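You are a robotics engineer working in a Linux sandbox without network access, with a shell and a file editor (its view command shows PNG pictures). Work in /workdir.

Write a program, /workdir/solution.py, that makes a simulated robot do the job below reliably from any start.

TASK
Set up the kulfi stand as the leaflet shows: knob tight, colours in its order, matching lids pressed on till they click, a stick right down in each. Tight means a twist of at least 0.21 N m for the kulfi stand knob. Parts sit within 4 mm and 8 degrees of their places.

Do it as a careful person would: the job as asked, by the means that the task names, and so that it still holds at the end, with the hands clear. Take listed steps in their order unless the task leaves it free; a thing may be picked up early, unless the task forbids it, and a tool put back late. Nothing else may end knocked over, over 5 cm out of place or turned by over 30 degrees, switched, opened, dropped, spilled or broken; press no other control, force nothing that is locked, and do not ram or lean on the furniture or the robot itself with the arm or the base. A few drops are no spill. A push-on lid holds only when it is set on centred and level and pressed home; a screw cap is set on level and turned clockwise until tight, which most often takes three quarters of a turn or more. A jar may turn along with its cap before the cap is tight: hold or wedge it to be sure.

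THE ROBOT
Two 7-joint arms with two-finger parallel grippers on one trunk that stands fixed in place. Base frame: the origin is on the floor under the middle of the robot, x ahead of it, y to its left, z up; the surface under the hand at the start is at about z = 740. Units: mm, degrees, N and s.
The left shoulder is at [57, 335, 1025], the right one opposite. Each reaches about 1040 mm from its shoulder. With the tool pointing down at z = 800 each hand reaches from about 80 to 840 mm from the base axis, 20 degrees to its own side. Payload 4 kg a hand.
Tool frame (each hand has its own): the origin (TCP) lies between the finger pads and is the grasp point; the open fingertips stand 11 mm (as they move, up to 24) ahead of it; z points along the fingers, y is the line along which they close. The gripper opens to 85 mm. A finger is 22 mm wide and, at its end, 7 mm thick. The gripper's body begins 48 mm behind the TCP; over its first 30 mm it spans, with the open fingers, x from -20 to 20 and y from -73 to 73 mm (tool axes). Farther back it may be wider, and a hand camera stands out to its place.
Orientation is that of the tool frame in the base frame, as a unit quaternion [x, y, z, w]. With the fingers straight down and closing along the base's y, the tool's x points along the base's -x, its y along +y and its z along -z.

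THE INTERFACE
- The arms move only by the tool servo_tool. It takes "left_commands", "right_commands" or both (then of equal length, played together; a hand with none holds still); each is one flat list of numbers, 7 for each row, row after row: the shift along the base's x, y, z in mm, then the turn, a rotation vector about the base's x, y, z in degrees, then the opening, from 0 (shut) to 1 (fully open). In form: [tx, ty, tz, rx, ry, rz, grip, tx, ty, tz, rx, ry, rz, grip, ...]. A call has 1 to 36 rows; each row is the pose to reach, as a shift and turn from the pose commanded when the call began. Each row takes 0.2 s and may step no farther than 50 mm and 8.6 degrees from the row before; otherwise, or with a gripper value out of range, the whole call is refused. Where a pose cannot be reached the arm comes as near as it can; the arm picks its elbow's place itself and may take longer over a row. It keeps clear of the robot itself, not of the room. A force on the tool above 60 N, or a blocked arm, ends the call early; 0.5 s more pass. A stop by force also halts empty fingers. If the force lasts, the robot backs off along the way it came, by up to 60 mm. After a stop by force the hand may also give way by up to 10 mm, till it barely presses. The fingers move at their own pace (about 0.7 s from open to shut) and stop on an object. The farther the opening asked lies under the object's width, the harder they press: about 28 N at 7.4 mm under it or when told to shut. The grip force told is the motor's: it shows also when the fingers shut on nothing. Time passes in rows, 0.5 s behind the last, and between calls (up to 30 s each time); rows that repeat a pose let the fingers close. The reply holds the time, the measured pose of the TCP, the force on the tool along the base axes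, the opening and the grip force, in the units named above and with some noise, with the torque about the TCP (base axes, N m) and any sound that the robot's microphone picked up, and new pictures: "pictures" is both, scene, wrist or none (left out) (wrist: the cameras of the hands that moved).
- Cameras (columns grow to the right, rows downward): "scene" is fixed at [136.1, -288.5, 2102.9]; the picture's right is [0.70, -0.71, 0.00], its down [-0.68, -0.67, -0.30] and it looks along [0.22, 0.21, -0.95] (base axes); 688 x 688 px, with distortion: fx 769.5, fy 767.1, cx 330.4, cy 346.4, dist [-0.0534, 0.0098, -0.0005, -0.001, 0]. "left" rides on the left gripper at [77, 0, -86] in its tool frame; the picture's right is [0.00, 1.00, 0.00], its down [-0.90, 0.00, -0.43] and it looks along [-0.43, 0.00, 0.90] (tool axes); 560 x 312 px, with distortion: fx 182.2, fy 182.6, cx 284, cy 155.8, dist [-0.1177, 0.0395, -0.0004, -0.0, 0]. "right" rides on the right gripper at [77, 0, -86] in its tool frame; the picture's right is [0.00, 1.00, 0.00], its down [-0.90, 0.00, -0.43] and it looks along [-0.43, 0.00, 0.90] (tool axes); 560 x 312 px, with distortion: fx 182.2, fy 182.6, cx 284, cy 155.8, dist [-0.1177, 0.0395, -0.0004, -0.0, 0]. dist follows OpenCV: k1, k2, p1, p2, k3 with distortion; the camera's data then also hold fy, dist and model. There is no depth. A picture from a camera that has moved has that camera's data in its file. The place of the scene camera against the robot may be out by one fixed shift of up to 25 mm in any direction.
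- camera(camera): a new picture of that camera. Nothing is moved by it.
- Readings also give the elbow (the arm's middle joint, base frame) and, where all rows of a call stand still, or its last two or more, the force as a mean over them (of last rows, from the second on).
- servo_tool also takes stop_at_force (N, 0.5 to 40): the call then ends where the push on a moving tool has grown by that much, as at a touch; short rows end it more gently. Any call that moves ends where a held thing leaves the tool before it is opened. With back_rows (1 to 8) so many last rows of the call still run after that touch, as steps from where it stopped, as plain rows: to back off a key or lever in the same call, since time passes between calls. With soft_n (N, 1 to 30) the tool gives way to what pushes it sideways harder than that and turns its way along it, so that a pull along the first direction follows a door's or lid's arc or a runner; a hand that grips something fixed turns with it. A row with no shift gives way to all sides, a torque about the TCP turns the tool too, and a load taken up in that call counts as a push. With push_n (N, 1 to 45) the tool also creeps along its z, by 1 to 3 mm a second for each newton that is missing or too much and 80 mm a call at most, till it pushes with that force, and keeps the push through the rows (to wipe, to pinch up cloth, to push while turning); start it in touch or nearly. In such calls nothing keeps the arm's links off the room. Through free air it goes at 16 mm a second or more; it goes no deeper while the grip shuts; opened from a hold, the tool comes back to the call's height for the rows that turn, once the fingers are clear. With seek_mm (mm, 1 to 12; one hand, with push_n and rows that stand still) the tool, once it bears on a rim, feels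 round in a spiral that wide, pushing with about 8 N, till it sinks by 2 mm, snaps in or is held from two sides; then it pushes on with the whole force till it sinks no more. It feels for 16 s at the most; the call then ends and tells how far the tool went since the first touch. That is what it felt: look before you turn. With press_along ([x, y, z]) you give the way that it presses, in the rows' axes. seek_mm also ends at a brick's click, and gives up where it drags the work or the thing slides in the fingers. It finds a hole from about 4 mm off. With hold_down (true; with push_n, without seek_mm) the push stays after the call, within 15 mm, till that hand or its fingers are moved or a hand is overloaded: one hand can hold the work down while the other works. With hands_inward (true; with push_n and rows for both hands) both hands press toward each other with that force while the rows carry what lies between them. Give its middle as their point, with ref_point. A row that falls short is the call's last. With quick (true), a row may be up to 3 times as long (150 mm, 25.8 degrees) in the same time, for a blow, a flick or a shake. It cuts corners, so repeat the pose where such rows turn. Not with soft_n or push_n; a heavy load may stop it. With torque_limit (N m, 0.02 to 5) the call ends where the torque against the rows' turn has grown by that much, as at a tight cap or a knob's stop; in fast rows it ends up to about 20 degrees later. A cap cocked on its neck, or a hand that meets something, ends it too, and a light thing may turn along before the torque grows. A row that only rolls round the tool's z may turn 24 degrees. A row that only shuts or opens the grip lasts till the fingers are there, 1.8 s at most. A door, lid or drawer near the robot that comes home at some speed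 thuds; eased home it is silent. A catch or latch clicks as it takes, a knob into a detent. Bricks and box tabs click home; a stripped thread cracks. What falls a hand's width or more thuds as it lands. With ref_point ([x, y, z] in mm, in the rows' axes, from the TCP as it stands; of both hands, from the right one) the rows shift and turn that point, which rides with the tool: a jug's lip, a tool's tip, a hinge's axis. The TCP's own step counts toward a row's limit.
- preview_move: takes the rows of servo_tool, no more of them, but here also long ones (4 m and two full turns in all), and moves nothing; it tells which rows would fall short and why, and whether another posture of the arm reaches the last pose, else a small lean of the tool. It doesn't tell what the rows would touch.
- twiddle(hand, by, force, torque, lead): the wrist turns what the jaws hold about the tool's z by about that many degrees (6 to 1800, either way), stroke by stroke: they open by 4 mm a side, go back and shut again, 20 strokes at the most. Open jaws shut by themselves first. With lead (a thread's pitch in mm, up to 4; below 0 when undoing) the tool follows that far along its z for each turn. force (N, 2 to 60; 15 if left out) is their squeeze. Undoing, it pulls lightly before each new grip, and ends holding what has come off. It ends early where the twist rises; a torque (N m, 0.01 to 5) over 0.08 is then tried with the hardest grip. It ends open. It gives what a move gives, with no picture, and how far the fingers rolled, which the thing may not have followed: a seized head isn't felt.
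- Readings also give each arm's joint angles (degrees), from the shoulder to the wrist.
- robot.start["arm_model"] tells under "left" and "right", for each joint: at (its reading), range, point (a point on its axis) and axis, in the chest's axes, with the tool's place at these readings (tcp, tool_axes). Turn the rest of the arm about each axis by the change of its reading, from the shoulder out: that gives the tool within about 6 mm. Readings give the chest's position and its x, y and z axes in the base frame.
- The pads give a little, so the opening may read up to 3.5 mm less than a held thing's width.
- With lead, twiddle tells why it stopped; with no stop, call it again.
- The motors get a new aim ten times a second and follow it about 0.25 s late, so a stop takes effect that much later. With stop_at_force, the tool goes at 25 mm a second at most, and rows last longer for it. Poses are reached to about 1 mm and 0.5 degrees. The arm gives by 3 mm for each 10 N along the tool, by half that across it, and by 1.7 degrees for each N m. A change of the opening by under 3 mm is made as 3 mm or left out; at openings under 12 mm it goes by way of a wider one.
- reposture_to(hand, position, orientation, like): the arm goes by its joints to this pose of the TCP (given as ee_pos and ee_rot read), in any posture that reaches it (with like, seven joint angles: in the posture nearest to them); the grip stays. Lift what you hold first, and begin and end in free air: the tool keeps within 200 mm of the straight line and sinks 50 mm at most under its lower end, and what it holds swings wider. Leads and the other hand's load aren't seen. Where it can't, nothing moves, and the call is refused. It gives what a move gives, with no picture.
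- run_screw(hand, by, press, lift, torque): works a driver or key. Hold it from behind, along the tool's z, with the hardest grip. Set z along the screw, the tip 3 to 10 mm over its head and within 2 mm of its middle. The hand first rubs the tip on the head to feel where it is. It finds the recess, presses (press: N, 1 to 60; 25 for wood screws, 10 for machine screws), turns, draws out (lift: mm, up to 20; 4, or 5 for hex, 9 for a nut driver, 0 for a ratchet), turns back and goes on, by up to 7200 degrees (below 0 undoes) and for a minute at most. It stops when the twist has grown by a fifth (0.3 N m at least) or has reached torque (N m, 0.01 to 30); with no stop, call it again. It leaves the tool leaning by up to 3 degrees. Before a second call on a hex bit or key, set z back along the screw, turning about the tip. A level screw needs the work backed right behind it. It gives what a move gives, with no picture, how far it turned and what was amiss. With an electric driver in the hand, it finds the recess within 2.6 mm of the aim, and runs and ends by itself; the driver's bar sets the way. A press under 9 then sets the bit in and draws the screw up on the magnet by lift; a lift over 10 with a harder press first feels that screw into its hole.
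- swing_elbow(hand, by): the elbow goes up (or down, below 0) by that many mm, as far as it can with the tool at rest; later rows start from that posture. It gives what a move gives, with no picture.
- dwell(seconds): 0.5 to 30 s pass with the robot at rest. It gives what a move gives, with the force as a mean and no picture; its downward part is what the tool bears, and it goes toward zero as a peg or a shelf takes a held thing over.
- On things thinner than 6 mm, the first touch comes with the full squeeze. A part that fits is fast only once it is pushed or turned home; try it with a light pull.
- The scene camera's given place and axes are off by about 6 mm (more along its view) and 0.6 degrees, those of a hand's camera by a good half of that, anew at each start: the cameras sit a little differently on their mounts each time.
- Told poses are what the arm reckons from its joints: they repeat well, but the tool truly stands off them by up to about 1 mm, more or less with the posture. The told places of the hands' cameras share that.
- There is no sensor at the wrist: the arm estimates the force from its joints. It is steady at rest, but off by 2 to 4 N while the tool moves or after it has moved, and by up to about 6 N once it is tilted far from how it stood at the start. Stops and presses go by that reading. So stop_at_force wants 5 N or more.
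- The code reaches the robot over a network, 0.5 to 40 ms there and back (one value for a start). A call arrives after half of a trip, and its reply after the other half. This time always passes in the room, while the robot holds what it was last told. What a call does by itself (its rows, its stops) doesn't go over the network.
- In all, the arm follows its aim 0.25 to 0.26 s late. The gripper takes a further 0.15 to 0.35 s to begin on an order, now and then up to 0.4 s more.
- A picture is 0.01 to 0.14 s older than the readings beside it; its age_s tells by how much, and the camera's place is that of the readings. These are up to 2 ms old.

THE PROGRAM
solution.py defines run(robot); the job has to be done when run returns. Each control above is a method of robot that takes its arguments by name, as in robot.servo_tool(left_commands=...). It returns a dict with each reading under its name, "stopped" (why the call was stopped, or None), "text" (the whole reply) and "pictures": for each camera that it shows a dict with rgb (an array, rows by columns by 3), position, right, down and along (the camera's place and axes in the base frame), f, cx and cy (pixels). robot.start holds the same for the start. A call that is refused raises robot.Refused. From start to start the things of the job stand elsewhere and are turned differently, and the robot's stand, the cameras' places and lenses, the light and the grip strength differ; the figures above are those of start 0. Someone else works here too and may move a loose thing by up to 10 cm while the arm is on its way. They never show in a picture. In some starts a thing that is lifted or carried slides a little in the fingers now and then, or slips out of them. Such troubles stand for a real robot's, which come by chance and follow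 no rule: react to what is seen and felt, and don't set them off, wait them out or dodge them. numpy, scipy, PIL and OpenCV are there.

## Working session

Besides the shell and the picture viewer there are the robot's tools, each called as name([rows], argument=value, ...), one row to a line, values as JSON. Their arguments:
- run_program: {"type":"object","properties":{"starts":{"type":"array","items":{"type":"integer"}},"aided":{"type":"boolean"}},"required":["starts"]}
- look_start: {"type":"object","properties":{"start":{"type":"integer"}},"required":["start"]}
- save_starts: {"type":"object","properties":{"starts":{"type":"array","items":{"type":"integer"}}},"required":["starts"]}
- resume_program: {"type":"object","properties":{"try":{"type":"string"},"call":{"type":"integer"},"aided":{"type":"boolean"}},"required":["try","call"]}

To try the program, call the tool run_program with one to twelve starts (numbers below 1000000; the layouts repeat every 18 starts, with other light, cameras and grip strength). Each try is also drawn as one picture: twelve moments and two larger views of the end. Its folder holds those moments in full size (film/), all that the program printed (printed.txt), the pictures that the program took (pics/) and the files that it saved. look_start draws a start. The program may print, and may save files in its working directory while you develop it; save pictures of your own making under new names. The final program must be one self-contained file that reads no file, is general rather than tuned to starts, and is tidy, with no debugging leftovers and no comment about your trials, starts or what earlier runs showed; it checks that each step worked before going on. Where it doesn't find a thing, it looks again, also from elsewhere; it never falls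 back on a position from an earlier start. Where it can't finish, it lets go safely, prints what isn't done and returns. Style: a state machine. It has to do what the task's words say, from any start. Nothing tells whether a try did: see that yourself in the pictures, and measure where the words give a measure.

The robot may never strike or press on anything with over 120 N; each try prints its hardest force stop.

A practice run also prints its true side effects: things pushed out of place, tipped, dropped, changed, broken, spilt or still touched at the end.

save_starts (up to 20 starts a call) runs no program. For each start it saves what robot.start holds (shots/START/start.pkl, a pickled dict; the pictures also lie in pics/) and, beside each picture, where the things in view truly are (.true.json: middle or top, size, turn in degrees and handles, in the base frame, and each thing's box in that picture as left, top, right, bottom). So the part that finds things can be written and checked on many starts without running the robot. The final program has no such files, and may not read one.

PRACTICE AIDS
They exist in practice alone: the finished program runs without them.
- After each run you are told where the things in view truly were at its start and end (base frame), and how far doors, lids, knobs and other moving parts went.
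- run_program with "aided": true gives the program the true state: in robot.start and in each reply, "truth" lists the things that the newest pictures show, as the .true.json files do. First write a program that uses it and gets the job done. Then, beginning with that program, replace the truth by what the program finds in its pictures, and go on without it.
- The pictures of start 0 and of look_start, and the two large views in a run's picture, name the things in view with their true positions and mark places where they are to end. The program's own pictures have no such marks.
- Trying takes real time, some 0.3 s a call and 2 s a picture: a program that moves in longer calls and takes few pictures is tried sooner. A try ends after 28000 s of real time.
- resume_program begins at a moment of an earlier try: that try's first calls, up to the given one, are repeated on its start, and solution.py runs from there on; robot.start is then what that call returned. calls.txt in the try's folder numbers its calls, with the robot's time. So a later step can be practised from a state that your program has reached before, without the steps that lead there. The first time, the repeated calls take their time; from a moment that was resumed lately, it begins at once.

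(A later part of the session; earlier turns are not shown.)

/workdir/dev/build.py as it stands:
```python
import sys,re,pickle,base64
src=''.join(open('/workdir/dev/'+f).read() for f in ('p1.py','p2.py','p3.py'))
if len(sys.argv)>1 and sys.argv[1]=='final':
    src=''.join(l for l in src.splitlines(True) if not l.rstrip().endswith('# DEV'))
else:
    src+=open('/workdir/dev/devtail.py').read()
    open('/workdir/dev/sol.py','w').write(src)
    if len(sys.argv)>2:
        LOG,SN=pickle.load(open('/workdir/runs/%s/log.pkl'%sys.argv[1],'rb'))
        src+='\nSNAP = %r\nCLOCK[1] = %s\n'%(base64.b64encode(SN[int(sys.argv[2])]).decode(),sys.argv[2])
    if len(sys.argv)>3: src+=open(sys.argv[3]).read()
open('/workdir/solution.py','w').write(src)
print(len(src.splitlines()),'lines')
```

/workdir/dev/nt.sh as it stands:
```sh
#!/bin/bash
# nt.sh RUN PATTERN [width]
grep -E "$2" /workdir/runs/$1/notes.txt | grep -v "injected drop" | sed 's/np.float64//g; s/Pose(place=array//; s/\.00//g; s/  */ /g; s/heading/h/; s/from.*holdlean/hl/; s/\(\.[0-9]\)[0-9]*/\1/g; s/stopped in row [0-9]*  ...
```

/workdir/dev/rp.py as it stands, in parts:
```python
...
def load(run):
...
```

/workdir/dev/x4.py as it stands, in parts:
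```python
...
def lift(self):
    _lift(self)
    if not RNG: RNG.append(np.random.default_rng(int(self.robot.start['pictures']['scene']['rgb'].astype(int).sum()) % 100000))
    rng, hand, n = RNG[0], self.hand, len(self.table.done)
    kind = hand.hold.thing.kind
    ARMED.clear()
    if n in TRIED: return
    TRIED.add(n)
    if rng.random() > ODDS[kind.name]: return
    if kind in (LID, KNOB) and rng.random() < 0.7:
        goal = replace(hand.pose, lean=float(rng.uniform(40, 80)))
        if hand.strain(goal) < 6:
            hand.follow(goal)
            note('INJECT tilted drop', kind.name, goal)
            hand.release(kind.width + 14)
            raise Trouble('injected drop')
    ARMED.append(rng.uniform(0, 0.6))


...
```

run_program(starts=[49,50,51,52,53,54,55,56,57,58], aided=true)

```text
start 49: the program ran to its end; ended at 902 s after 592 calls; force stops 0; side effects: none; picture: runs/026_start49/film.png
truly, at the start (base frame, mm): kulfi stand middle [513.0, -24.0, 780.0], turned -85.0 degrees; holed kulfi plate middle [584.0, 240.0, 748.0], turned 150.0 degrees; filled kulfi mould middle [343.0, 129.0, 782.0], turned -165.0 degrees; kulfi stick middle [636.0, -231.0, 813.0], turned -121.0 degrees; filled kulfi mould middle [666.0, 60.0, 782.0], turned -131.0 degrees; kulfi stick middle [617.0, -267.0, 813.0], turned -121.0 degrees; filled kulfi mould middle [337.0, 49.0, 782.0], turned 13.0 degrees; kulfi stick middle [595.0, -300.0, 813.0], turned -121.0 degrees; filled kulfi mould middle [364.0, 291.0, 782.0], turned -81.0 degrees; kulfi stick middle [575.0, -335.0, 813.0], turned -121.0 degrees; filled kulfi mould middle [418.0, 164.0, 782.0], turned 53.0 degrees; kulfi stick middle [554.0, -369.0, 813.0], turned -121.0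 degrees; filled kulfi mould middle [496.0, 404.0, 782.0], turned 96.0 degrees; kulfi stick middle [532.0, -402.0, 813.0], turned -121.0 degrees; kulfi stand knob middle [375.0, -125.0, 753.0], turned -109.0 degrees; kulfi mould lid middle [450.0, -411.0, 749.0], turned -115.0 degrees
truly, at the end (base frame, mm): kulfi stand middle [516.0, -24.0, 780.0], turned -92.0 degrees; holed kulfi plate middle [516.0, -24.0, 800.0], turned 148.0 degrees; filled kulfi mould middle [518.0, 38.0, 790.0], turned -166.0 degrees; kulfi stick middle [571.0, 6.0, 829.0], turned -119.0 degrees; filled kulfi mould middle [464.0, 8.0, 790.0], turned -122.0 degrees; kulfi stick middle [518.0, 38.0, 829.0], turned -121.0 degrees; filled kulfi mould middle [572.0, 5.0, 790.0], turned 40.0 degrees; kulfi stick middle [568.0, -58.0, 829.0], turned -122.0 degrees; filled kulfi mould middle [514.0, -86.0, 790.0], turned -76.0 degrees; kulfi stick middle [463.0, 8.0, 829.0], turned -122.0 degrees; filled kulfi mould middle [568.0, -58.0, 790.0], turned -163.0 degrees; kulfi stick middle [514.0, -86.0, 829.0], turned -122.0 degrees; filled kulfi mould middle [462.0, -53.0, 790.0], turned 27.0 degrees; kulfi stick middle [462.0, -53.0, 829.0], turned -121.0 degrees; kulfi stand knob middle [516.0, -24.0, 821.0], turned -149.0 degrees; kulfi mould lid middle [514.0, -86.0, 833.0], turned -84.0 degrees
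298 PLACE: the mould slipped out of the fingers
902 the kulfi stand is set up

start 50: the program ran to its end; ended at 781 s after 539 calls; force stops 0; side effects: none; picture: runs/026_start50/film.png
truly, at the start (base frame, mm): kulfi stand middle [607.0, 43.0, 780.0], turned -85.0 degrees; holed kulfi plate middle [669.0, 316.0, 748.0], turned -16.0 degrees; filled kulfi mould middle [418.0, 128.0, 782.0], turned -128.0 degrees; kulfi stick middle [738.0, -141.0, 813.0], turned -105.0 degrees; filled kulfi mould middle [433.0, 211.0, 782.0], turned -66.0 degrees; kulfi stick middle [729.0, -181.0, 813.0], turned -105.0 degrees; filled kulfi mould middle [477.0, 372.0, 782.0], turned -85.0 degrees; kulfi stick middle [718.0, -219.0, 813.0], turned -105.0 degrees; filled kulfi mould middle [392.0, 378.0, 782.0], turned -113.0 degrees; kulfi stick middle [709.0, -258.0, 813.0], turned -105.0 degrees; filled kulfi mould middle [476.0, 296.0, 782.0], turned -21.0 degrees; kulfi stick middle [699.0, -297.0, 813.0], turned -105.0 degrees; filled kulfi mould middle [368.0, 220.0, 782.0], turned 95.0 degrees; kulfi stick middle [687.0, -335.0, 813.0], turned -105.0 degrees; kulfi stand knob middle [457.0, -29.0, 753.0], turned 38.0 degrees; kulfi mould lid middle [419.0, -272.0, 749.0], turned -52.0 degrees
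truly, at the end (base frame, mm): kulfi stand middle [608.0, 41.0, 780.0], turned -91.0 degrees; holed kulfi plate middle [608.0, 41.0, 800.0], turned -31.0 degrees; filled kulfi mould middle [609.0, 103.0, 790.0], turned -125.0 degrees; kulfi stick middle [662.0, 71.0, 829.0], turned -66.0 degrees; filled kulfi mould middle [661.0, 9.0, 790.0], turned -35.0 degrees; kulfi stick middle [608.0, 103.0, 829.0], turned -103.0 degrees; filled kulfi mould middle [661.0, 71.0, 790.0], turned -106.0 degrees; kulfi stick middle [661.0, 8.0, 829.0], turned -75.0 degrees; filled kulfi mould middle [607.0, -21.0, 790.0], turned -54.0 degrees; kulfi stick middle [554.0, 72.0, 829.0], turned -86.0 degrees; filled kulfi mould middle [554.0, 72.0, 790.0], turned 49.0 degrees; kulfi stick middle [552.0, 10.0, 829.0], turned -105.0 degrees; filled kulfi mould middle [553.0, 11.0, 790.0], turned 92.0 degrees; kulfi stick middle [607.0, -22.0, 829.0], turned -106.0 degrees; kulfi stand knob middle [608.0, 41.0, 821.0], turned 6.0 degrees; kulfi mould lid middle [607.0, -21.0, 833.0], turned 25.0 degrees
781 the kulfi stand is set up

start 51: the program ran to its end; ended at 745 s after 510 calls; force stops 0; side effects: none; picture: runs/026_start51/film.png
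truly, at the start (base frame, mm): kulfi stand middle [508.0, -21.0, 780.0], turned -88.0 degrees; holed kulfi plate middle [586.0, 237.0, 748.0], turned -63.0 degrees; filled kulfi mould middle [336.0, 132.0, 782.0], turned 145.0 degrees; kulfi stick middle [692.0, -197.0, 813.0], turned -113.0 degrees; filled kulfi mould middle [645.0, -25.0, 782.0], turned -51.0 degrees; kulfi stick middle [678.0, -235.0, 813.0], turned -113.0 degrees; filled kulfi mould middle [346.0, 44.0, 782.0], turned 38.0 degrees; kulfi stick middle [661.0, -270.0, 813.0], turned -113.0 degrees; filled kulfi mould middle [419.0, 298.0, 782.0], turned -92.0 degrees; kulfi stick middle [647.0, -308.0, 813.0], turned -113.0 degrees; filled kulfi mould middle [367.0, 377.0, 782.0], turned 19.0 degrees; kulfi stick middle [632.0, -345.0, 813.0], turned -113.0 degrees; filled kulfi mould middle [360.0, 233.0, 782.0], turned 178.0 degrees; kulfi stick middle [615.0, -381.0, 813.0], turned -113.0 degrees; kulfi stand knob middle [348.0, -44.0, 753.0], turned -109.0 degrees; kulfi mould lid middle [390.0, -408.0, 749.0], turned -168.0 degrees
truly, at the end (base frame, mm): kulfi stand middle [510.0, -22.0, 780.0], turned -88.0 degrees; holed kulfi plate middle [511.0, -22.0, 800.0], turned -88.0 degrees; filled kulfi mould middle [508.0, 40.0, 790.0], turned 144.0 degrees; kulfi stick middle [513.0, -85.0, 829.0], turned -112.0 degrees; filled kulfi mould middle [565.0, -51.0, 790.0], turned -71.0 degrees; kulfi stick middle [562.0, 12.0, 829.0], turned -111.0 degrees; filled kulfi mould middle [562.0, 12.0, 790.0], turned 69.0 degrees; kulfi stick middle [508.0, 40.0, 829.0], turned -113.0 degrees; filled kulfi mould middle [513.0, -84.0, 790.0], turned -84.0 degrees; kulfi stick middle [565.0,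 -52.0, 829.0], turned -113.0 degrees; filled kulfi mould middle [455.0, 7.0, 790.0], turned 66.0 degrees; kulfi stick middle [455.0, 6.0, 829.0], turned -113.0 degrees; filled kulfi mould middle [459.0, -56.0, 790.0], turned 178.0 degrees; kulfi stick middle [459.0, -56.0, 829.0], turned -112.0 degrees; kulfi stand knob middle [510.0, -22.0, 821.0], turned -138.0 degrees; kulfi mould lid middle [513.0, -84.0, 833.0], turned -159.0 degrees
745 the kulfi stand is set up

start 52: the program ran to its end; ended at 755 s after 523 calls; force stops 0; side effects: none; picture: runs/026_start52/film.png
truly, at the start (base frame, mm): kulfi stand middle [540.0, -13.0, 780.0], turned -101.0 degrees; holed kulfi plate middle [618.0, 217.0, 748.0], turned 180.0 degrees; filled kulfi mould middle [344.0, 108.0, 782.0], turned 15.0 degrees; kulfi stick middle [628.0, -205.0, 813.0], turned -102.0 degrees; filled kulfi mould middle [373.0, 38.0, 782.0], turned 47.0 degrees; kulfi stick middle [622.0, -245.0, 813.0], turned -102.0 degrees; filled kulfi mould middle [345.0, 214.0, 782.0], turned -133.0 degrees; kulfi stick middle [612.0, -284.0, 813.0], turned -102.0 degrees; filled kulfi mould middle [467.0, 275.0, 782.0], turned -168.0 degrees; kulfi stick middle [605.0, -324.0, 813.0], turned -102.0 degrees; filled kulfi mould middle [453.0, 175.0, 782.0], turned 42.0 degrees; kulfi stick middle [597.0, -363.0, 813.0], turned -102.0 degrees; filled kulfi mould middle [377.0, 342.0, 782.0], turned 73.0 degrees; kulfi stick middle [587.0, -401.0, 813.0], turned -102.0 degrees; kulfi stand knob middle [296.0, 22.0, 753.0], turned -160.0 degrees; kulfi mould lid middle [370.0, -277.0, 749.0], turned -177.0 degrees
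truly, at the end (base frame, mm): kulfi stand middle [543.0, -13.0, 780.0], turned -110.0 degrees; holed kulfi plate middle [543.0, -13.0, 800.0], turned -170.0 degrees; filled kulfi mould middle [565.0, 45.0, 790.0], turned 6.0 degrees; kulfi stick middle [605.0, -3.0, 829.0], turned -105.0 degrees; filled kulfi mould middle [583.0, -61.0, 790.0], turned 46.0 degrees; kulfi stick middle [564.0, 46.0, 829.0], turned -103.0 degrees; filled kulfi mould middle [605.0, -2.0, 790.0], turned -104.0 degrees; kulfi stick middle [583.0, -61.0, 829.0], turned -105.0 degrees; filled kulfi mould middle [522.0, -72.0, 790.0], turned -178.0 degrees; kulfi stick middle [502.0, 34.0, 829.0], turned -102.0 degrees; filled kulfi mould middle [503.0, 34.0, 790.0], turned 43.0 degrees; kulfi stick middle [522.0, -72.0, 829.0], turned -102.0 degrees; filled kulfi mould middle [482.0, -25.0, 790.0], turned -8.0 degrees; kulfi stick middle [482.0, -25.0, 829.0], turned -102.0 degrees; kulfi stand knob middle [543.0, -13.0, 821.0], turned 161.0 degrees; kulfi mould lid middle [522.0, -72.0, 833.0], turned 149.0 degrees
755 the kulfi stand is set up

start 53: the program ran to its end; ended at 789 s after 537 calls; force stops 0; side effects: none; picture: runs/026_start53/film.png
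truly, at the start (base frame, mm): kulfi stand middle [607.0, 52.0, 780.0], turned -83.0 degrees; holed kulfi plate middle [704.0, 329.0, 748.0], turned -36.0 degrees; filled kulfi mould middle [425.0, 195.0, 782.0], turned 9.0 degrees; kulfi stick middle [684.0, -117.0, 813.0], turned -87.0 degrees; filled kulfi mould middle [489.0, 414.0, 782.0], turned -58.0 degrees; kulfi stick middle [688.0, -158.0, 813.0], turned -87.0 degrees; filled kulfi mould middle [403.0, 338.0, 782.0], turned -61.0 degrees; kulfi stick middle [689.0, -197.0, 813.0], turned -87.0 degrees; filled kulfi mould middle [499.0, 336.0, 782.0], turned -102.0 degrees; kulfi stick middle [693.0, -238.0, 813.0], turned -87.0 degrees; filled kulfi mould middle [433.0, 265.0, 782.0], turned 17.0 degrees; kulfi stick middle [695.0, -277.0, 813.0], turned -87.0 degrees; filled kulfi mould middle [510.0, 194.0, 782.0], turned 126.0 degrees; kulfi stick middle [696.0, -317.0, 813.0], turned -87.0 degrees; kulfi stand knob middle [446.0, 107.0, 753.0], turned 147.0 degrees; kulfi mould lid middle [433.0, -293.0, 749.0], turned -115.0 degrees
truly, at the end (base frame, mm): kulfi stand middle [609.0, 51.0, 780.0], turned -86.0 degrees; holed kulfi plate middle [609.0, 51.0, 800.0], turned -26.0 degrees; filled kulfi mould middle [603.0, 113.0, 790.0], turned 11.0 degrees; kulfi stick middle [659.0, 85.0, 829.0], turned -69.0 degrees; filled kulfi mould middle [552.0, 78.0, 790.0], turned -9.0 degrees; kulfi stick middle [603.0, 113.0, 829.0], turned -78.0 degrees; filled kulfi mould middle [557.0, 17.0, 790.0], turned -63.0 degrees; kulfi stick middle [664.0, 24.0, 829.0], turned -89.0 degrees; filled kulfi mould middle [612.0, -10.0, 790.0], turned -143.0 degrees; kulfi stick middle [552.0, 77.0, 829.0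], turned -89.0 degrees; filled kulfi mould middle [664.0, 24.0, 790.0], turned -5.0 degrees; kulfi stick middle [612.0, -10.0, 829.0], turned -90.0 degrees; filled kulfi mould middle [659.0, 86.0, 790.0], turned 136.0 degrees; kulfi stick middle [557.0, 17.0, 829.0], turned -88.0 degrees; kulfi stand knob middle [609.0, 51.0, 821.0], turned 116.0 degrees; kulfi mould lid middle [612.0, -10.0, 833.0], turned -34.0 degrees
789 the kulfi stand is set up

start 54: the program ran to its end; ended at 852 s after 578 calls; force stops 0; side effects: none; picture: runs/026_start54/film.png
truly, at the start (base frame, mm): kulfi stand middle [540.0, -43.0, 780.0], turned -93.0 degrees; holed kulfi plate middle [541.0, 195.0, 748.0], turned -96.0 degrees; filled kulfi mould middle [353.0, 32.0, 782.0], turned 2.0 degrees; kulfi stick middle [679.0, -265.0, 813.0], turned -118.0 degrees; filled kulfi mould middle [452.0, 352.0, 782.0], turned 150.0 degrees; kulfi stick middle [662.0, -302.0, 813.0], turned -118.0 degrees; filled kulfi mould middle [279.0, 263.0, 782.0], turned 107.0 degrees; kulfi stick middle [642.0, -336.0, 813.0], turned -118.0 degrees; filled kulfi mould middle [352.0, 270.0, 782.0], turned 136.0 degrees; kulfi stick middle [624.0, -373.0, 813.0], turned -118.0 degrees; filled kulfi mould middle [320.0, 168.0, 782.0], turned 44.0 degrees; kulfi stick middle [605.0, -408.0, 813.0], turned -118.0 degrees; filled kulfi mould middle [395.0, 139.0, 782.0], turned 69.0 degrees; kulfi stick middle [585.0, -442.0, 813.0], turned -118.0 degrees; kulfi stand knob middle [391.0, -119.0, 753.0], turned -119.0 degrees; kulfi mould lid middle [343.0, -427.0, 749.0], turned -40.0 degrees
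truly, at the end (base frame, mm): kulfi stand middle [543.0, -42.0, 780.0], turned -93.0 degrees; holed kulfi plate middle [544.0, -42.0, 800.0], turned -93.0 degrees; filled kulfi mould middle [546.0, 20.0, 790.0], turned 17.0 degrees; kulfi stick middle [599.0, -13.0, 829.0], turned -116.0 degrees; filled kulfi mould middle [596.0, -75.0, 790.0], turned 148.0 degrees; kulfi stick middle [547.0, 21.0, 829.0], turned -117.0 degrees; filled kulfi mould middle [489.0, -70.0, 790.0], turned 24.0 degrees; kulfi stick middle [595.0, -75.0, 829.0], turned -120.0 degrees; filled kulfi mould middle [541.0, -103.0, 790.0], turned 65.0 degrees; kulfi stick middle [491.0, -8.0, 829.0], turned -120.0 degrees; kulfi stick middle [540.0, -103.0, 829.0], turned -119.0 degrees; filled kulfi mould middle [599.0, -13.0, 790.0], turned 69.0 degrees; kulfi stick middle [489.0, -70.0, 829.0], turned -118.0 degrees; kulfi stand knob middle [543.0, -42.0, 821.0], turned -144.0 degrees; kulfi mould lid middle [541.0, -103.0, 833.0], turned -15.0 degrees; kulfi mould lid middle [491.0, -8.0, 833.0], turned -46.0 degrees
569 PLACE: the lid slipped out of the fingers
852 the kulfi stand is set up

start 55: the program ran to its end; ended at 771 s after 535 calls; force stops 0; side effects: none; picture: runs/026_start55/film.png
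truly, at the start (base frame, mm): kulfi stand middle [576.0, 39.0, 780.0], turned -95.0 degrees; holed kulfi plate middle [674.0, 365.0, 748.0], turned 9.0 degrees; filled kulfi mould middle [487.0, 317.0, 782.0], turned -163.0 degrees; kulfi stick middle [720.0, -71.0, 813.0], turned -76.0 degrees; filled kulfi mould middle [779.0, 57.0, 782.0], turned -166.0 degrees; kulfi stick middle [732.0, -110.0, 813.0], turned -76.0 degrees; filled kulfi mould middle [420.0, 312.0, 782.0], turned -169.0 degrees; kulfi stick middle [740.0, -149.0, 813.0], turned -76.0 degrees; filled kulfi mould middle [440.0, 404.0, 782.0], turned -18.0 degrees; kulfi stick middle [752.0, -187.0, 813.0], turned -76.0 degrees; filled kulfi mould middle [521.0, 201.0, 782.0], turned -128.0 degrees; kulfi stick middle [761.0, -226.0, 813.0], turned -76.0 degrees; filled kulfi mould middle [434.0, 164.0, 782.0], turned -3.0 degrees; kulfi stick middle [770.0, -265.0, 813.0], turned -76.0 degrees; kulfi stand knob middle [408.0, -47.0, 753.0], turned -126.0 degrees; kulfi mould lid middle [448.0, -268.0, 749.0], turned -164.0 degrees
truly, at the end (base frame, mm): kulfi stand middle [579.0, 38.0, 780.0], turned -99.0 degrees; holed kulfi plate middle [579.0, 37.0, 800.0], turned 21.0 degrees; filled kulfi mould middle [589.0, 99.0, 790.0], turned 143.0 degrees; kulfi stick middle [636.0, 59.0, 829.0], turned -77.0 degrees; filled kulfi mould middle [530.0, 77.0, 790.0], turned -95.0 degrees; kulfi stick middle [589.0, 98.0, 829.0], turned -67.0 degrees; filled kulfi mould middle [521.0, 15.0, 790.0], turned -168.0 degrees; kulfi stick middle [626.0, -2.0, 829.0], turned -76.0 degrees; filled kulfi mould middle [568.0, -24.0, 790.0], turned -34.0 degrees; kulfi stick middle [531.0, 77.0, 829.0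], turned -75.0 degrees; filled kulfi mould middle [626.0, -2.0, 790.0], turned -159.0 degrees; kulfi stick middle [568.0, -24.0, 829.0], turned -74.0 degrees; filled kulfi mould middle [636.0, 59.0, 790.0], turned -6.0 degrees; kulfi stick middle [521.0, 15.0, 829.0], turned -75.0 degrees; kulfi stand knob middle [579.0, 38.0, 821.0], turned -157.0 degrees; kulfi mould lid middle [568.0, -24.0, 833.0], turned 178.0 degrees
771 the kulfi stand is set up

start 56: the program ran to its end; ended at 786 s after 534 calls; force stops 0; side effects: none; picture: runs/026_start56/film.png
truly, at the start (base frame, mm): kulfi stand middle [603.0, -18.0, 780.0], turned -90.0 degrees; holed kulfi plate middle [718.0, 204.0, 748.0], turned 176.0 degrees; filled kulfi mould middle [414.0, 174.0, 782.0], turned -176.0 degrees; kulfi stick middle [681.0, -160.0, 813.0], turned -72.0 degrees; filled kulfi mould middle [533.0, 205.0, 782.0], turned -89.0 degrees; kulfi stick middle [695.0, -198.0, 813.0], turned -72.0 degrees; filled kulfi mould middle [491.0, 385.0, 782.0], turned -24.0 degrees; kulfi stick middle [706.0, -236.0, 813.0], turned -72.0 degrees; filled kulfi mould middle [464.0, 72.0, 782.0], turned 143.0 degrees; kulfi stick middle [720.0, -274.0, 813.0], turned -72.0 degrees; filled kulfi mould middle [418.0, -80.0, 782.0], turned 93.0 degrees; kulfi stick middle [733.0, -312.0, 813.0], turned -72.0 degrees; filled kulfi mould middle [386.0, -215.0, 782.0], turned -147.0 degrees; kulfi stick middle [743.0, -350.0, 813.0], turned -72.0 degrees; kulfi stand knob middle [475.0, -99.0, 753.0], turned -80.0 degrees; kulfi mould lid middle [449.0, -313.0, 749.0], turned -73.0 degrees
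truly, at the end (base frame, mm): kulfi stand middle [606.0, -16.0, 780.0], turned -91.0 degrees; holed kulfi plate middle [607.0, -16.0, 800.0], turned 149.0 degrees; filled kulfi mould middle [605.0, -78.0, 790.0], turned -178.0 degrees; kulfi stick middle [660.0, 13.0, 829.0], turned -62.0 degrees; filled kulfi mould middle [553.0, 15.0, 790.0], turned -76.0 degrees; kulfi stick middle [607.0, 46.0, 829.0], turned -70.0 degrees; filled kulfi mould middle [552.0, -46.0, 790.0], turned -92.0 degrees; kulfi stick middle [659.0, -48.0, 829.0], turned -60.0 degrees; filled kulfi mould middle [607.0, 46.0, 790.0], turned 140.0 degrees; kulfi stick middle [554.0, 15.0, 829.0], turned -70.0 degrees; filled kulfi mould middle [659.0, -48.0, 790.0], turned 95.0 degrees; kulfi stick middle [604.0, -78.0, 829.0], turned -70.0 degrees; filled kulfi mould middle [661.0, 14.0, 790.0], turned -107.0 degrees; kulfi stick middle [552.0, -47.0, 829.0], turned -73.0 degrees; kulfi stand knob middle [606.0, -16.0, 821.0], turned -108.0 degrees; kulfi mould lid middle [607.0, 46.0, 833.0], turned 15.0 degrees
786 the kulfi stand is set up

start 57: the program ran to its end; ended at 779 s after 540 calls; force stops 0; side effects: none; picture: runs/026_start57/film.png
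truly, at the start (base frame, mm): kulfi stand middle [512.0, -76.0, 780.0], turned -92.0 degrees; holed kulfi plate middle [566.0, 153.0, 748.0], turned -75.0 degrees; filled kulfi mould middle [355.0, 80.0, 782.0], turned -106.0 degrees; kulfi stick middle [617.0, -269.0, 813.0], turned -86.0 degrees; filled kulfi mould middle [314.0, -60.0, 782.0], turned 16.0 degrees; kulfi stick middle [621.0, -309.0, 813.0], turned -86.0 degrees; filled kulfi mould middle [473.0, 308.0, 782.0], turned 93.0 degrees; kulfi stick middle [623.0, -349.0, 813.0], turned -86.0 degrees; filled kulfi mould middle [406.0, 164.0, 782.0], turned 86.0 degrees; kulfi stick middle [628.0, -389.0, 813.0], turned -86.0 degrees; filled kulfi mould middle [360.0, 285.0, 782.0], turned 90.0 degrees; kulfi stick middle [631.0, -429.0, 813.0], turned -86.0 degrees; filled kulfi mould middle [339.0, 181.0, 782.0], turned 96.0 degrees; kulfi stick middle [632.0, -468.0, 813.0], turned -86.0 degrees; kulfi stand knob middle [380.0, -175.0, 753.0], turned 11.0 degrees; kulfi mould lid middle [412.0, -453.0, 749.0], turned -14.0 degrees
truly, at the end (base frame, mm): kulfi stand middle [514.0, -78.0, 780.0], turned -95.0 degrees; holed kulfi plate middle [514.0, -78.0, 800.0], turned -95.0 degrees; filled kulfi mould middle [519.0, -16.0, 790.0], turned -103.0 degrees; kulfi stick middle [571.0, -52.0, 829.0], turned -86.0 degrees; filled kulfi mould middle [565.0, -113.0, 790.0], turned 15.0 degrees; kulfi stick middle [519.0, -16.0, 829.0], turned -85.0 degrees; filled kulfi mould middle [458.0, -105.0, 790.0], turned 32.0 degrees; kulfi stick middle [565.0, -113.0, 829.0], turned -85.0 degrees; filled kulfi mould middle [508.0, -139.0, 790.0], turned 87.0 degrees; kulfi stick middle [463.0, -43.0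, 829.0], turned -85.0 degrees; filled kulfi mould middle [462.0, -42.0, 790.0], turned 95.0 degrees; kulfi stick middle [507.0, -139.0, 829.0], turned -85.0 degrees; filled kulfi mould middle [570.0, -52.0, 790.0], turned 85.0 degrees; kulfi stick middle [458.0, -105.0, 829.0], turned -83.0 degrees; kulfi stand knob middle [514.0, -78.0, 821.0], turned -25.0 degrees; kulfi mould lid middle [508.0, -139.0, 833.0], turned -1.0 degrees
779 the kulfi stand is set up

start 58: the program ran to its end; ended at 781 s after 539 calls; force stops 0; side effects: none; picture: runs/026_start58/film.png
truly, at the start (base frame, mm): kulfi stand middle [566.0, 57.0, 780.0], turned -84.0 degrees; holed kulfi plate middle [716.0, 323.0, 748.0], turned -38.0 degrees; filled kulfi mould middle [456.0, 209.0, 782.0], turned -80.0 degrees; kulfi stick middle [742.0, -158.0, 813.0], turned -122.0 degrees; filled kulfi mould middle [444.0, 273.0, 782.0], turned 86.0 degrees; kulfi stick middle [721.0, -193.0, 813.0], turned -122.0 degrees; filled kulfi mould middle [358.0, 373.0, 782.0], turned 147.0 degrees; kulfi stick middle [699.0, -225.0, 813.0], turned -122.0 degrees; filled kulfi mould middle [434.0, 417.0, 782.0], turned 85.0 degrees; kulfi stick middle [679.0, -261.0, 813.0], turned -122.0 degrees; filled kulfi mould middle [476.0, 346.0, 782.0], turned -22.0 degrees; kulfi stick middle [657.0, -294.0, 813.0], turned -122.0 degrees; filled kulfi mould middle [352.0, 41.0, 782.0], turned 93.0 degrees; kulfi stick middle [635.0, -327.0, 813.0], turned -122.0 degrees; kulfi stand knob middle [385.0, 101.0, 753.0], turned -20.0 degrees; kulfi mould lid middle [396.0, -304.0, 749.0], turned -110.0 degrees
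truly, at the end (base frame, mm): kulfi stand middle [641.0, 109.0, 780.0], turned -112.0 degrees; holed kulfi plate middle [640.0, 109.0, 800.0], turned -51.0 degrees; filled kulfi mould middle [663.0, 166.0, 790.0], turned -84.0 degrees; kulfi stick middle [701.0, 117.0, 829.0], turned -134.0 degrees; filled kulfi mould middle [679.0, 60.0, 790.0], turned 125.0 degrees; kulfi stick middle [662.0, 166.0, 829.0], turned -137.0 degrees; filled kulfi mould middle [579.0, 100.0, 790.0], turned 57.0 degrees; kulfi stick middle [679.0, 60.0, 829.0], turned -132.0 degrees; filled kulfi mould middle [617.0, 51.0, 790.0], turned 80.0 degrees; kulfi stick middle [602.0, 158.0, 829.0], turned -122.0 degrees; filled kulfi mould middle [602.0, 157.0, 790.0], turned -22.0 degrees; kulfi stick middle [617.0, 50.0, 829.0], turned -122.0 degrees; filled kulfi mould middle [701.0, 118.0, 790.0], turned 122.0 degrees; kulfi stick middle [579.0, 99.0, 829.0], turned -101.0 degrees; kulfi stand knob middle [641.0, 109.0, 821.0], turned -84.0 degrees; kulfi mould lid middle [617.0, 51.0, 833.0], turned -36.0 degrees
781 the kulfi stand is set up
```

View /workdir/runs/026_start58/film.png

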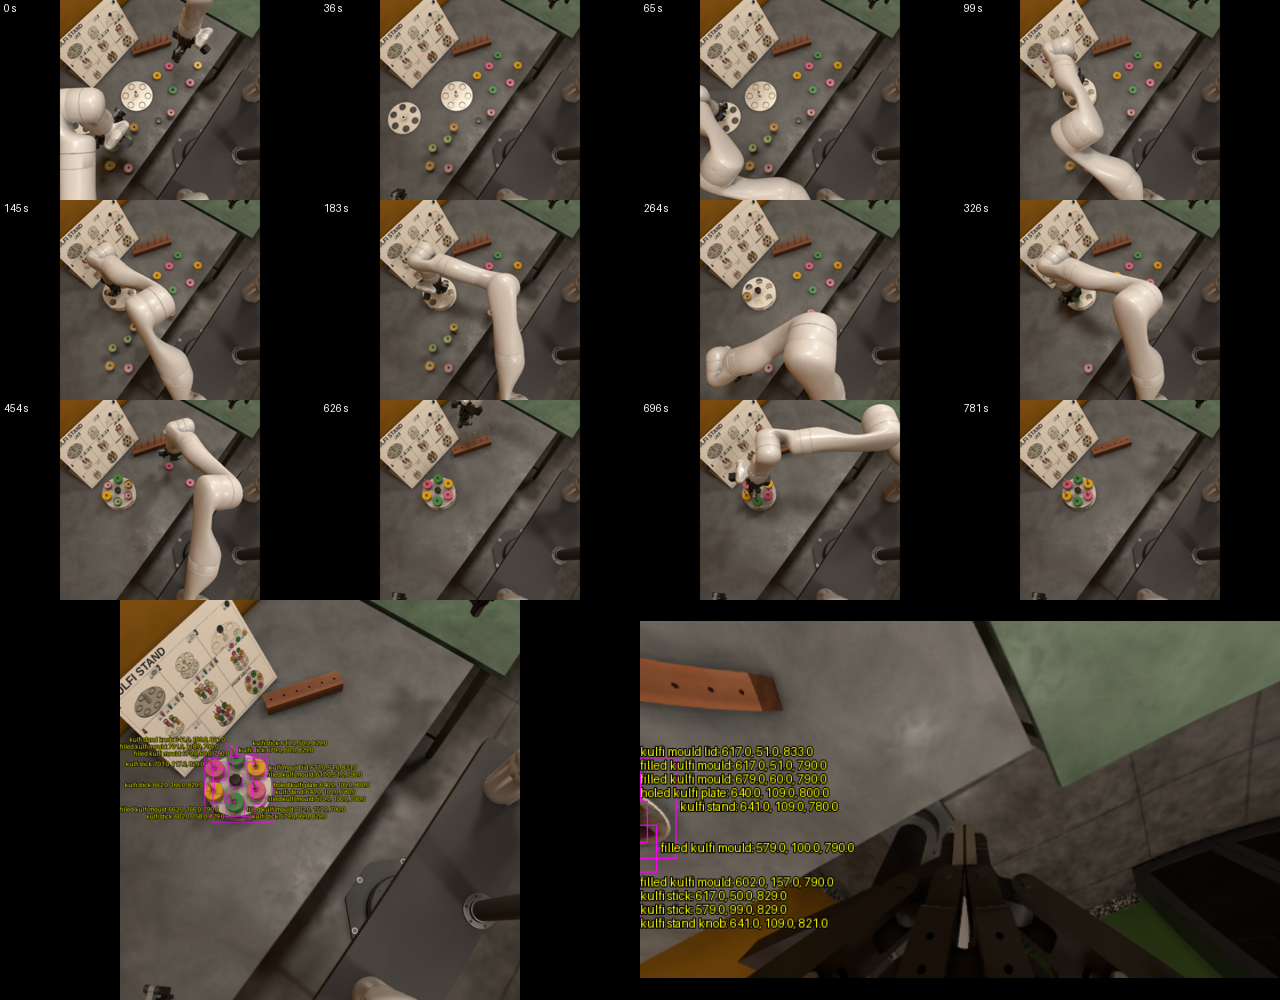

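```bash
cd /workdir/dev; ./nt.sh 026_start58 "stand wide|stand yaw|STATE (TIGHTEN|CHECK_PLATE|SURVEY)|leaflet|calibrate" | head -30; for s in 49 50 51 52 53 54 55 56 57 58; do echo == $s; ./nt.sh 026_start$s "PRINT|STOP|REFUSED|NOT SEEN|seek|press home|FOUND|out of reach|elbow" 130 | head -12; done
```

```text
 15.1 #2 STATE SURVEY 0 MB 91 cpu 0.3
 32.0 #14 calibrate right 1 0.1 [566.3 57.4 740.1] [ 2.4 -0.4 -1.2 -0.3 0.1 0.1]
 53.9 #27 calibrate left 1 0.2 [565.9 56.8 739.8] [-0.5 0.5 -1.9 -0.3 0.1 0.1]
 53.9 #27 leaflet Counter({('pink', 'green', 'yellow', 'pink', 'green', 'yellow'): 1})
 72.8 #39 stand wide 1 0.3 [70.8 52.7 0. ] [636.8 109.6 740. ]
 72.8 #39 stand yaw 36.4
 74.7 #41 stand yaw 37.5
 84.1 #48 STATE CHECK_PLATE 0 MB 318 cpu 6.9
 97.5 #61 stand yaw 37.3
 105.4 #68 STATE TIGHTEN 1 MB 318 cpu 7.3
 249.8 #130 stand yaw 8.6
 275.5 #148 stand yaw 8.6
 299.5 #166 stand yaw 9.0
 323.4 #184 stand yaw 9.2
 348.2 #202 stand yaw 8.7
 374.0 #220 stand yaw 8.5
== 49
 296.0 #164 STOP (left hand): the held thing left the tool
 297.5 #165 PRINT PLACE: the mould slipped out of the fingers
 342.4 #191 FOUND mould green ASTRAY match 0.8 middle [461.0 198.7 758.3] yaw 102.9 tilt 85.2 TRUE [461.0, 198.0, 758.0] tilt 84 d
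 410.8 #226 out of reach left 1.2 ([450.8, 264.7, 878.3]), h=(-110.0), lean=np.int64(25))
 410.8 #227 out of reach left 1.3 ([409. , 272.6, 878.3]), h=(-90.0), lean=np.int64(25))
 414.1 #229 ! {'left hand out of reach, approached as far as the arm can': 'row 8 (row 8: joint 3, 4 at its end (1 is at the shoul
 418.6 #233 FOUND mould green READY match 0.6 middle [411.1 160.5 782.5 ] yaw 0 tilt 0 TRUE [411.0, 160.0, 782.0] tilt 0 d [0.1 0.
 901.7 #592 PRINT the kulfi stand is set up
== 50
 469.5 #294 press home True 2.7
 503.2 #321 press home True 2.5
 547.5 #352 press home True 2.4
 581.2 #380 press home True 2.3
 781.0 #539 PRINT the kulfi stand is set up
== 51
 744.8 #510 PRINT the kulfi stand is set up
== 52
 528.0 #344 press home True 2.6
 754.8 #523 PRINT the kulfi stand is set up
== 53
 435.7 #258 press home True 2.6
 469.1 #285 press home True 2.5
 562.8 #357 press home True 2.9
 788.6 #537 PRINT the kulfi stand is set up
== 54
 420.6 #247 seek [3.2 1.2 1.7] 7, 97.2, -8.9, 71.1, 15.8]
right_elbow: [166.0, -351.1, 1432.0]
 421.8 #248 after seek 0.5
 458.9 #277 press home True 2.5
 502.2 #311 press home True 2.6
 567.7 #364 STOP (right hand): the held thing left the tool
 569.2 #365 PRINT PLACE: the lid slipped out of the fingers
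 611.9 #391 FOUND lid pink READY match 0.8 middle [ 455.5 -153.3 745.5 ] yaw 0 tilt 0 TRUE [540.0, -103.0, 833.0] tilt 0 d [-84.5 
 651.9 #419 press home True 2.5
 851.9 #578 PRINT the kulfi stand is set up
== 55
 417.5 #258 press home True 3.3
 490.2 #312 press home True 2.6
 771.1 #535 PRINT the kulfi stand is set up
== 56
 495.8 #309 press home True 2.9
 785.9 #534 PRINT the kulfi stand is set up
== 57
 444.8 #272 press home True 2.1
 778.7 #540 PRINT the kulfi stand is set up
== 58
 414.9 #254 press home True 2.9
 449.4 #282 press home True 2.9
 484.2 #309 press home True 2.8
 579.7 #380 press home True 2.7
 595.3 #393 tip base nan slide nan NOT SEEN world [689.6 -26.6 901.7] TRUE [688.0, -27.0, 967.0] tilt 0 d [ 1.6 0.4 -0.3]
 627.9 #419 tip base nan slide nan NOT SEEN world [677.9 -43.7 901.7 ] TRUE [678.0, -44.0, 966.0] tilt 0 d [-0. 0.3 0.7]
 781.2 #539 PRINT the kulfi stand is set up
```

```bash
cd /workdir/dev; ./nt.sh 026_start58 "stroke|nudges" 200; for s in 49 50 51 52 53 54 55 56 57; do ./nt.sh 026_start$s "nudges" 200; done; cat /workdir/runs/026_start58/printed.txt | head; ls /workdir/runs/026_start58
```

```text
 118.5 #73 stroke -134.0 [637.7 109.5 847.7] F [-5.7 -0.7 9.8] M 0.0 -0.1 w 32.5 False
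 131.8 #78 stroke -134.1 [637.3 109.3 846.9] F [-1.1 1.1 11.5] M 0.0 0.0 w 32.5 False
 145.1 #83 stroke -133.4 [637.3 109.2 846. ] F [-1.9 2.1 11.6] M 0.0 0.0 w 32.5 False
 161.6 #88 stroke -134.0 [638.1 109.4 843.9] F [-0.2 -2.1 8.2] M -0.1 -0.0 w 29.9 False
 176.7 #93 stroke -133.8 [638. 109.3 843.4] F [-0.8 0.3 9.7] M -0.0 0.0 w 29.9 False
 190.0 #98 stroke -134.0 [637.1 108.8 843.2] F [-2.1 0.7 8.1] M 0.1 0.0 w 29.9 False
 203.8 #103 stroke -134.0 [636.8 108.5 841.8] F [-1.1 0.4 10.3] M 0.0 0.1 w 30.4 False
 217.9 #108 stroke -133.8 [636.9 108.6 840.8] F [-4.6 -0.2 10.3] M 0.0 0.0 w 30.4 False
 229.2 #113 stroke 48.1 [639. 108.5 840.9] F [ 0.1 -1.5 -1.4] M 0.1 0.0 w 30.8 True
 234.8 #118 nudges [0.4, 0.7, 0.3] open -0.0
 233.4 #117 nudges [0.6, 0.7, 0.7] open 0.1
 232.7 #117 nudges [0.4, 0.4, 0.2] open -0.1
 229.2 #117 nudges [0.4, 0.5, 0.4] open -0.1
 226.9 #117 nudges [0.3, 0.3, 0.0] open -0.1
 240.3 #117 nudges [0.5, 0.5, 0.3] open -0.1
 231.2 #117 nudges [0.3, 0.4, 0.3] open 0.0
 220.5 #112 nudges [0.0, 0.0, 0.2] open 0.1
 235.6 #121 nudges [0.6, 0.5, 0.5] open 0.0
 219.3 #114 nudges [0.0, 0.1, 0.2] open 0.1
 249.8 #128 nudges [0.3, 0.5, 0.5] open 0.0
 121.9 #77 nudges [0.0, 0.0, -0.0] open -0.0
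 163.6 #96 nudges [0.0, 0.0, -0.0] open -0.0
 245.4 #130 nudges [0.3, 0.5, 0.5] open 0.1
781 the kulfi stand is set up
calls.txt
film
film.png
log.pkl
notes.txt
pics
printed.txt
solution.py
```

```bash
cd /workdir/dev; python - <<'E'
import pickle
LOG,SN=pickle.load(open('/workdir/runs/026_start58/log.pkl','rb'))
for i,(n,kw,r) in enumerate(LOG):
    if isinstance(r,dict) and r.get('truth') and i>125:
        for t in r['truth']:
            if 'knob' in t['name'] or t['name']=='kulfi stand': print(i,t)
        break
for s in (49,50,51,52,53,54,55,56,57,58):
    LOG,SN=pickle.load(open('/workdir/runs/026_start%d/log.pkl'%s,'rb'))
    idx=[i for i,(n,kw,r) in enumerate(LOG) if kw.get('torque_limit')][-1]
    h='right' if 'right_commands' in LOG[idx][1] else 'left'
    print(s,h,[(round(LOG[j][2][h+'_moment'][2],2),round(LOG[j][2][h+'_ft_force'][2])) for j in range(idx-1,idx+7) if isinstance(LOG[j][2],dict) and h+'_moment' in LOG[j][2]])
E
```

```text
126 {'name': 'kulfi stand', 'centre': [640.0, 109.0, 780.0], 'size': [176.0, 176.0, 81.0], 'yaw': -112.0, 'tilt': 0, 'foot_top_z': [740.0, 821.0]}
126 {'name': 'kulfi stand knob', 'centre': [640.0, 109.0, 821.0], 'size': [33.0, 33.0, 26.0], 'yaw': -84.0, 'tilt': 0, 'foot_top_z': [808.0, 834.0]}
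49 left [(0.19, 12), (-0.01, 2), (-0.05, 12), (0.62, 12), (0.76, 11), (0.77, 13), (0.14, 1), (0.07, 0)]
50 left [(-0.01, 10), (0.05, -1), (0.07, 8), (0.46, 7), (0.41, 7), (0.28, 8), (-0.1, 1), (-0.13, 0)]
51 left [(0.0, 13), (-0.09, 0), (-0.15, 13), (0.4, 12), (0.54, 12), (0.42, 12), (-0.12, 1), (-0.17, 0)]
52 left [(-0.04, 13), (0.03, 1), (0.18, 12), (0.3, 11), (0.32, 9), (0.05, 10), (-0.12, 2), (-0.19, 1)]
53 left [(0.09, 11), (0.15, 1), (0.25, 11), (0.56, 12), (0.5, 13), (0.32, 12), (-0.11, 1), (-0.06, 1)]
54 left [(-0.01, 10), (-0.18, 0), (-0.08, 13), (0.38, 11), (0.45, 8), (0.37, 9), (0.02, 1), (-0.02, 1)]
55 left [(0.18, 11), (-0.12, 1), (0.02, 10), (0.62, 12), (0.55, 13), (0.5, 11), (0.02, 2), (0.16, -2)]
56 right [(-0.04, 12), (-0.27, 2), (-0.13, 12), (0.32, 12), (0.51, 10), (0.55, 11), (0.05, 0), (-0.01, 0)]
57 left [(0.14, 13), (-0.23, 2), (0.02, 12), (0.36, 11), (0.53, 13), (0.57, 12), (0.11, -1), (0.06, 0)]
58 left [(0.15, 10), (0.04, -1), (0.11, 9), (0.49, 10), (0.74, 10), (0.37, 9), (-0.04, 0), (-0.01, 0)]
```

```bash
cd /workdir/dev; mkdir -p old/v24; cp p1.py p2.py p3.py old/v24/; sed -i "s/^ODDS = .*/ODDS = {'plate': 0.15, 'knob': 0.2, 'mould': 0.22, 'lid': 0.15, 'stick': 0.35}/; s/rng.random() < 0.7/rng.random() < 0.3/" x4.py; python build.py; cat x4.py >> ../solution.py
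```

```text
2042 lines
```

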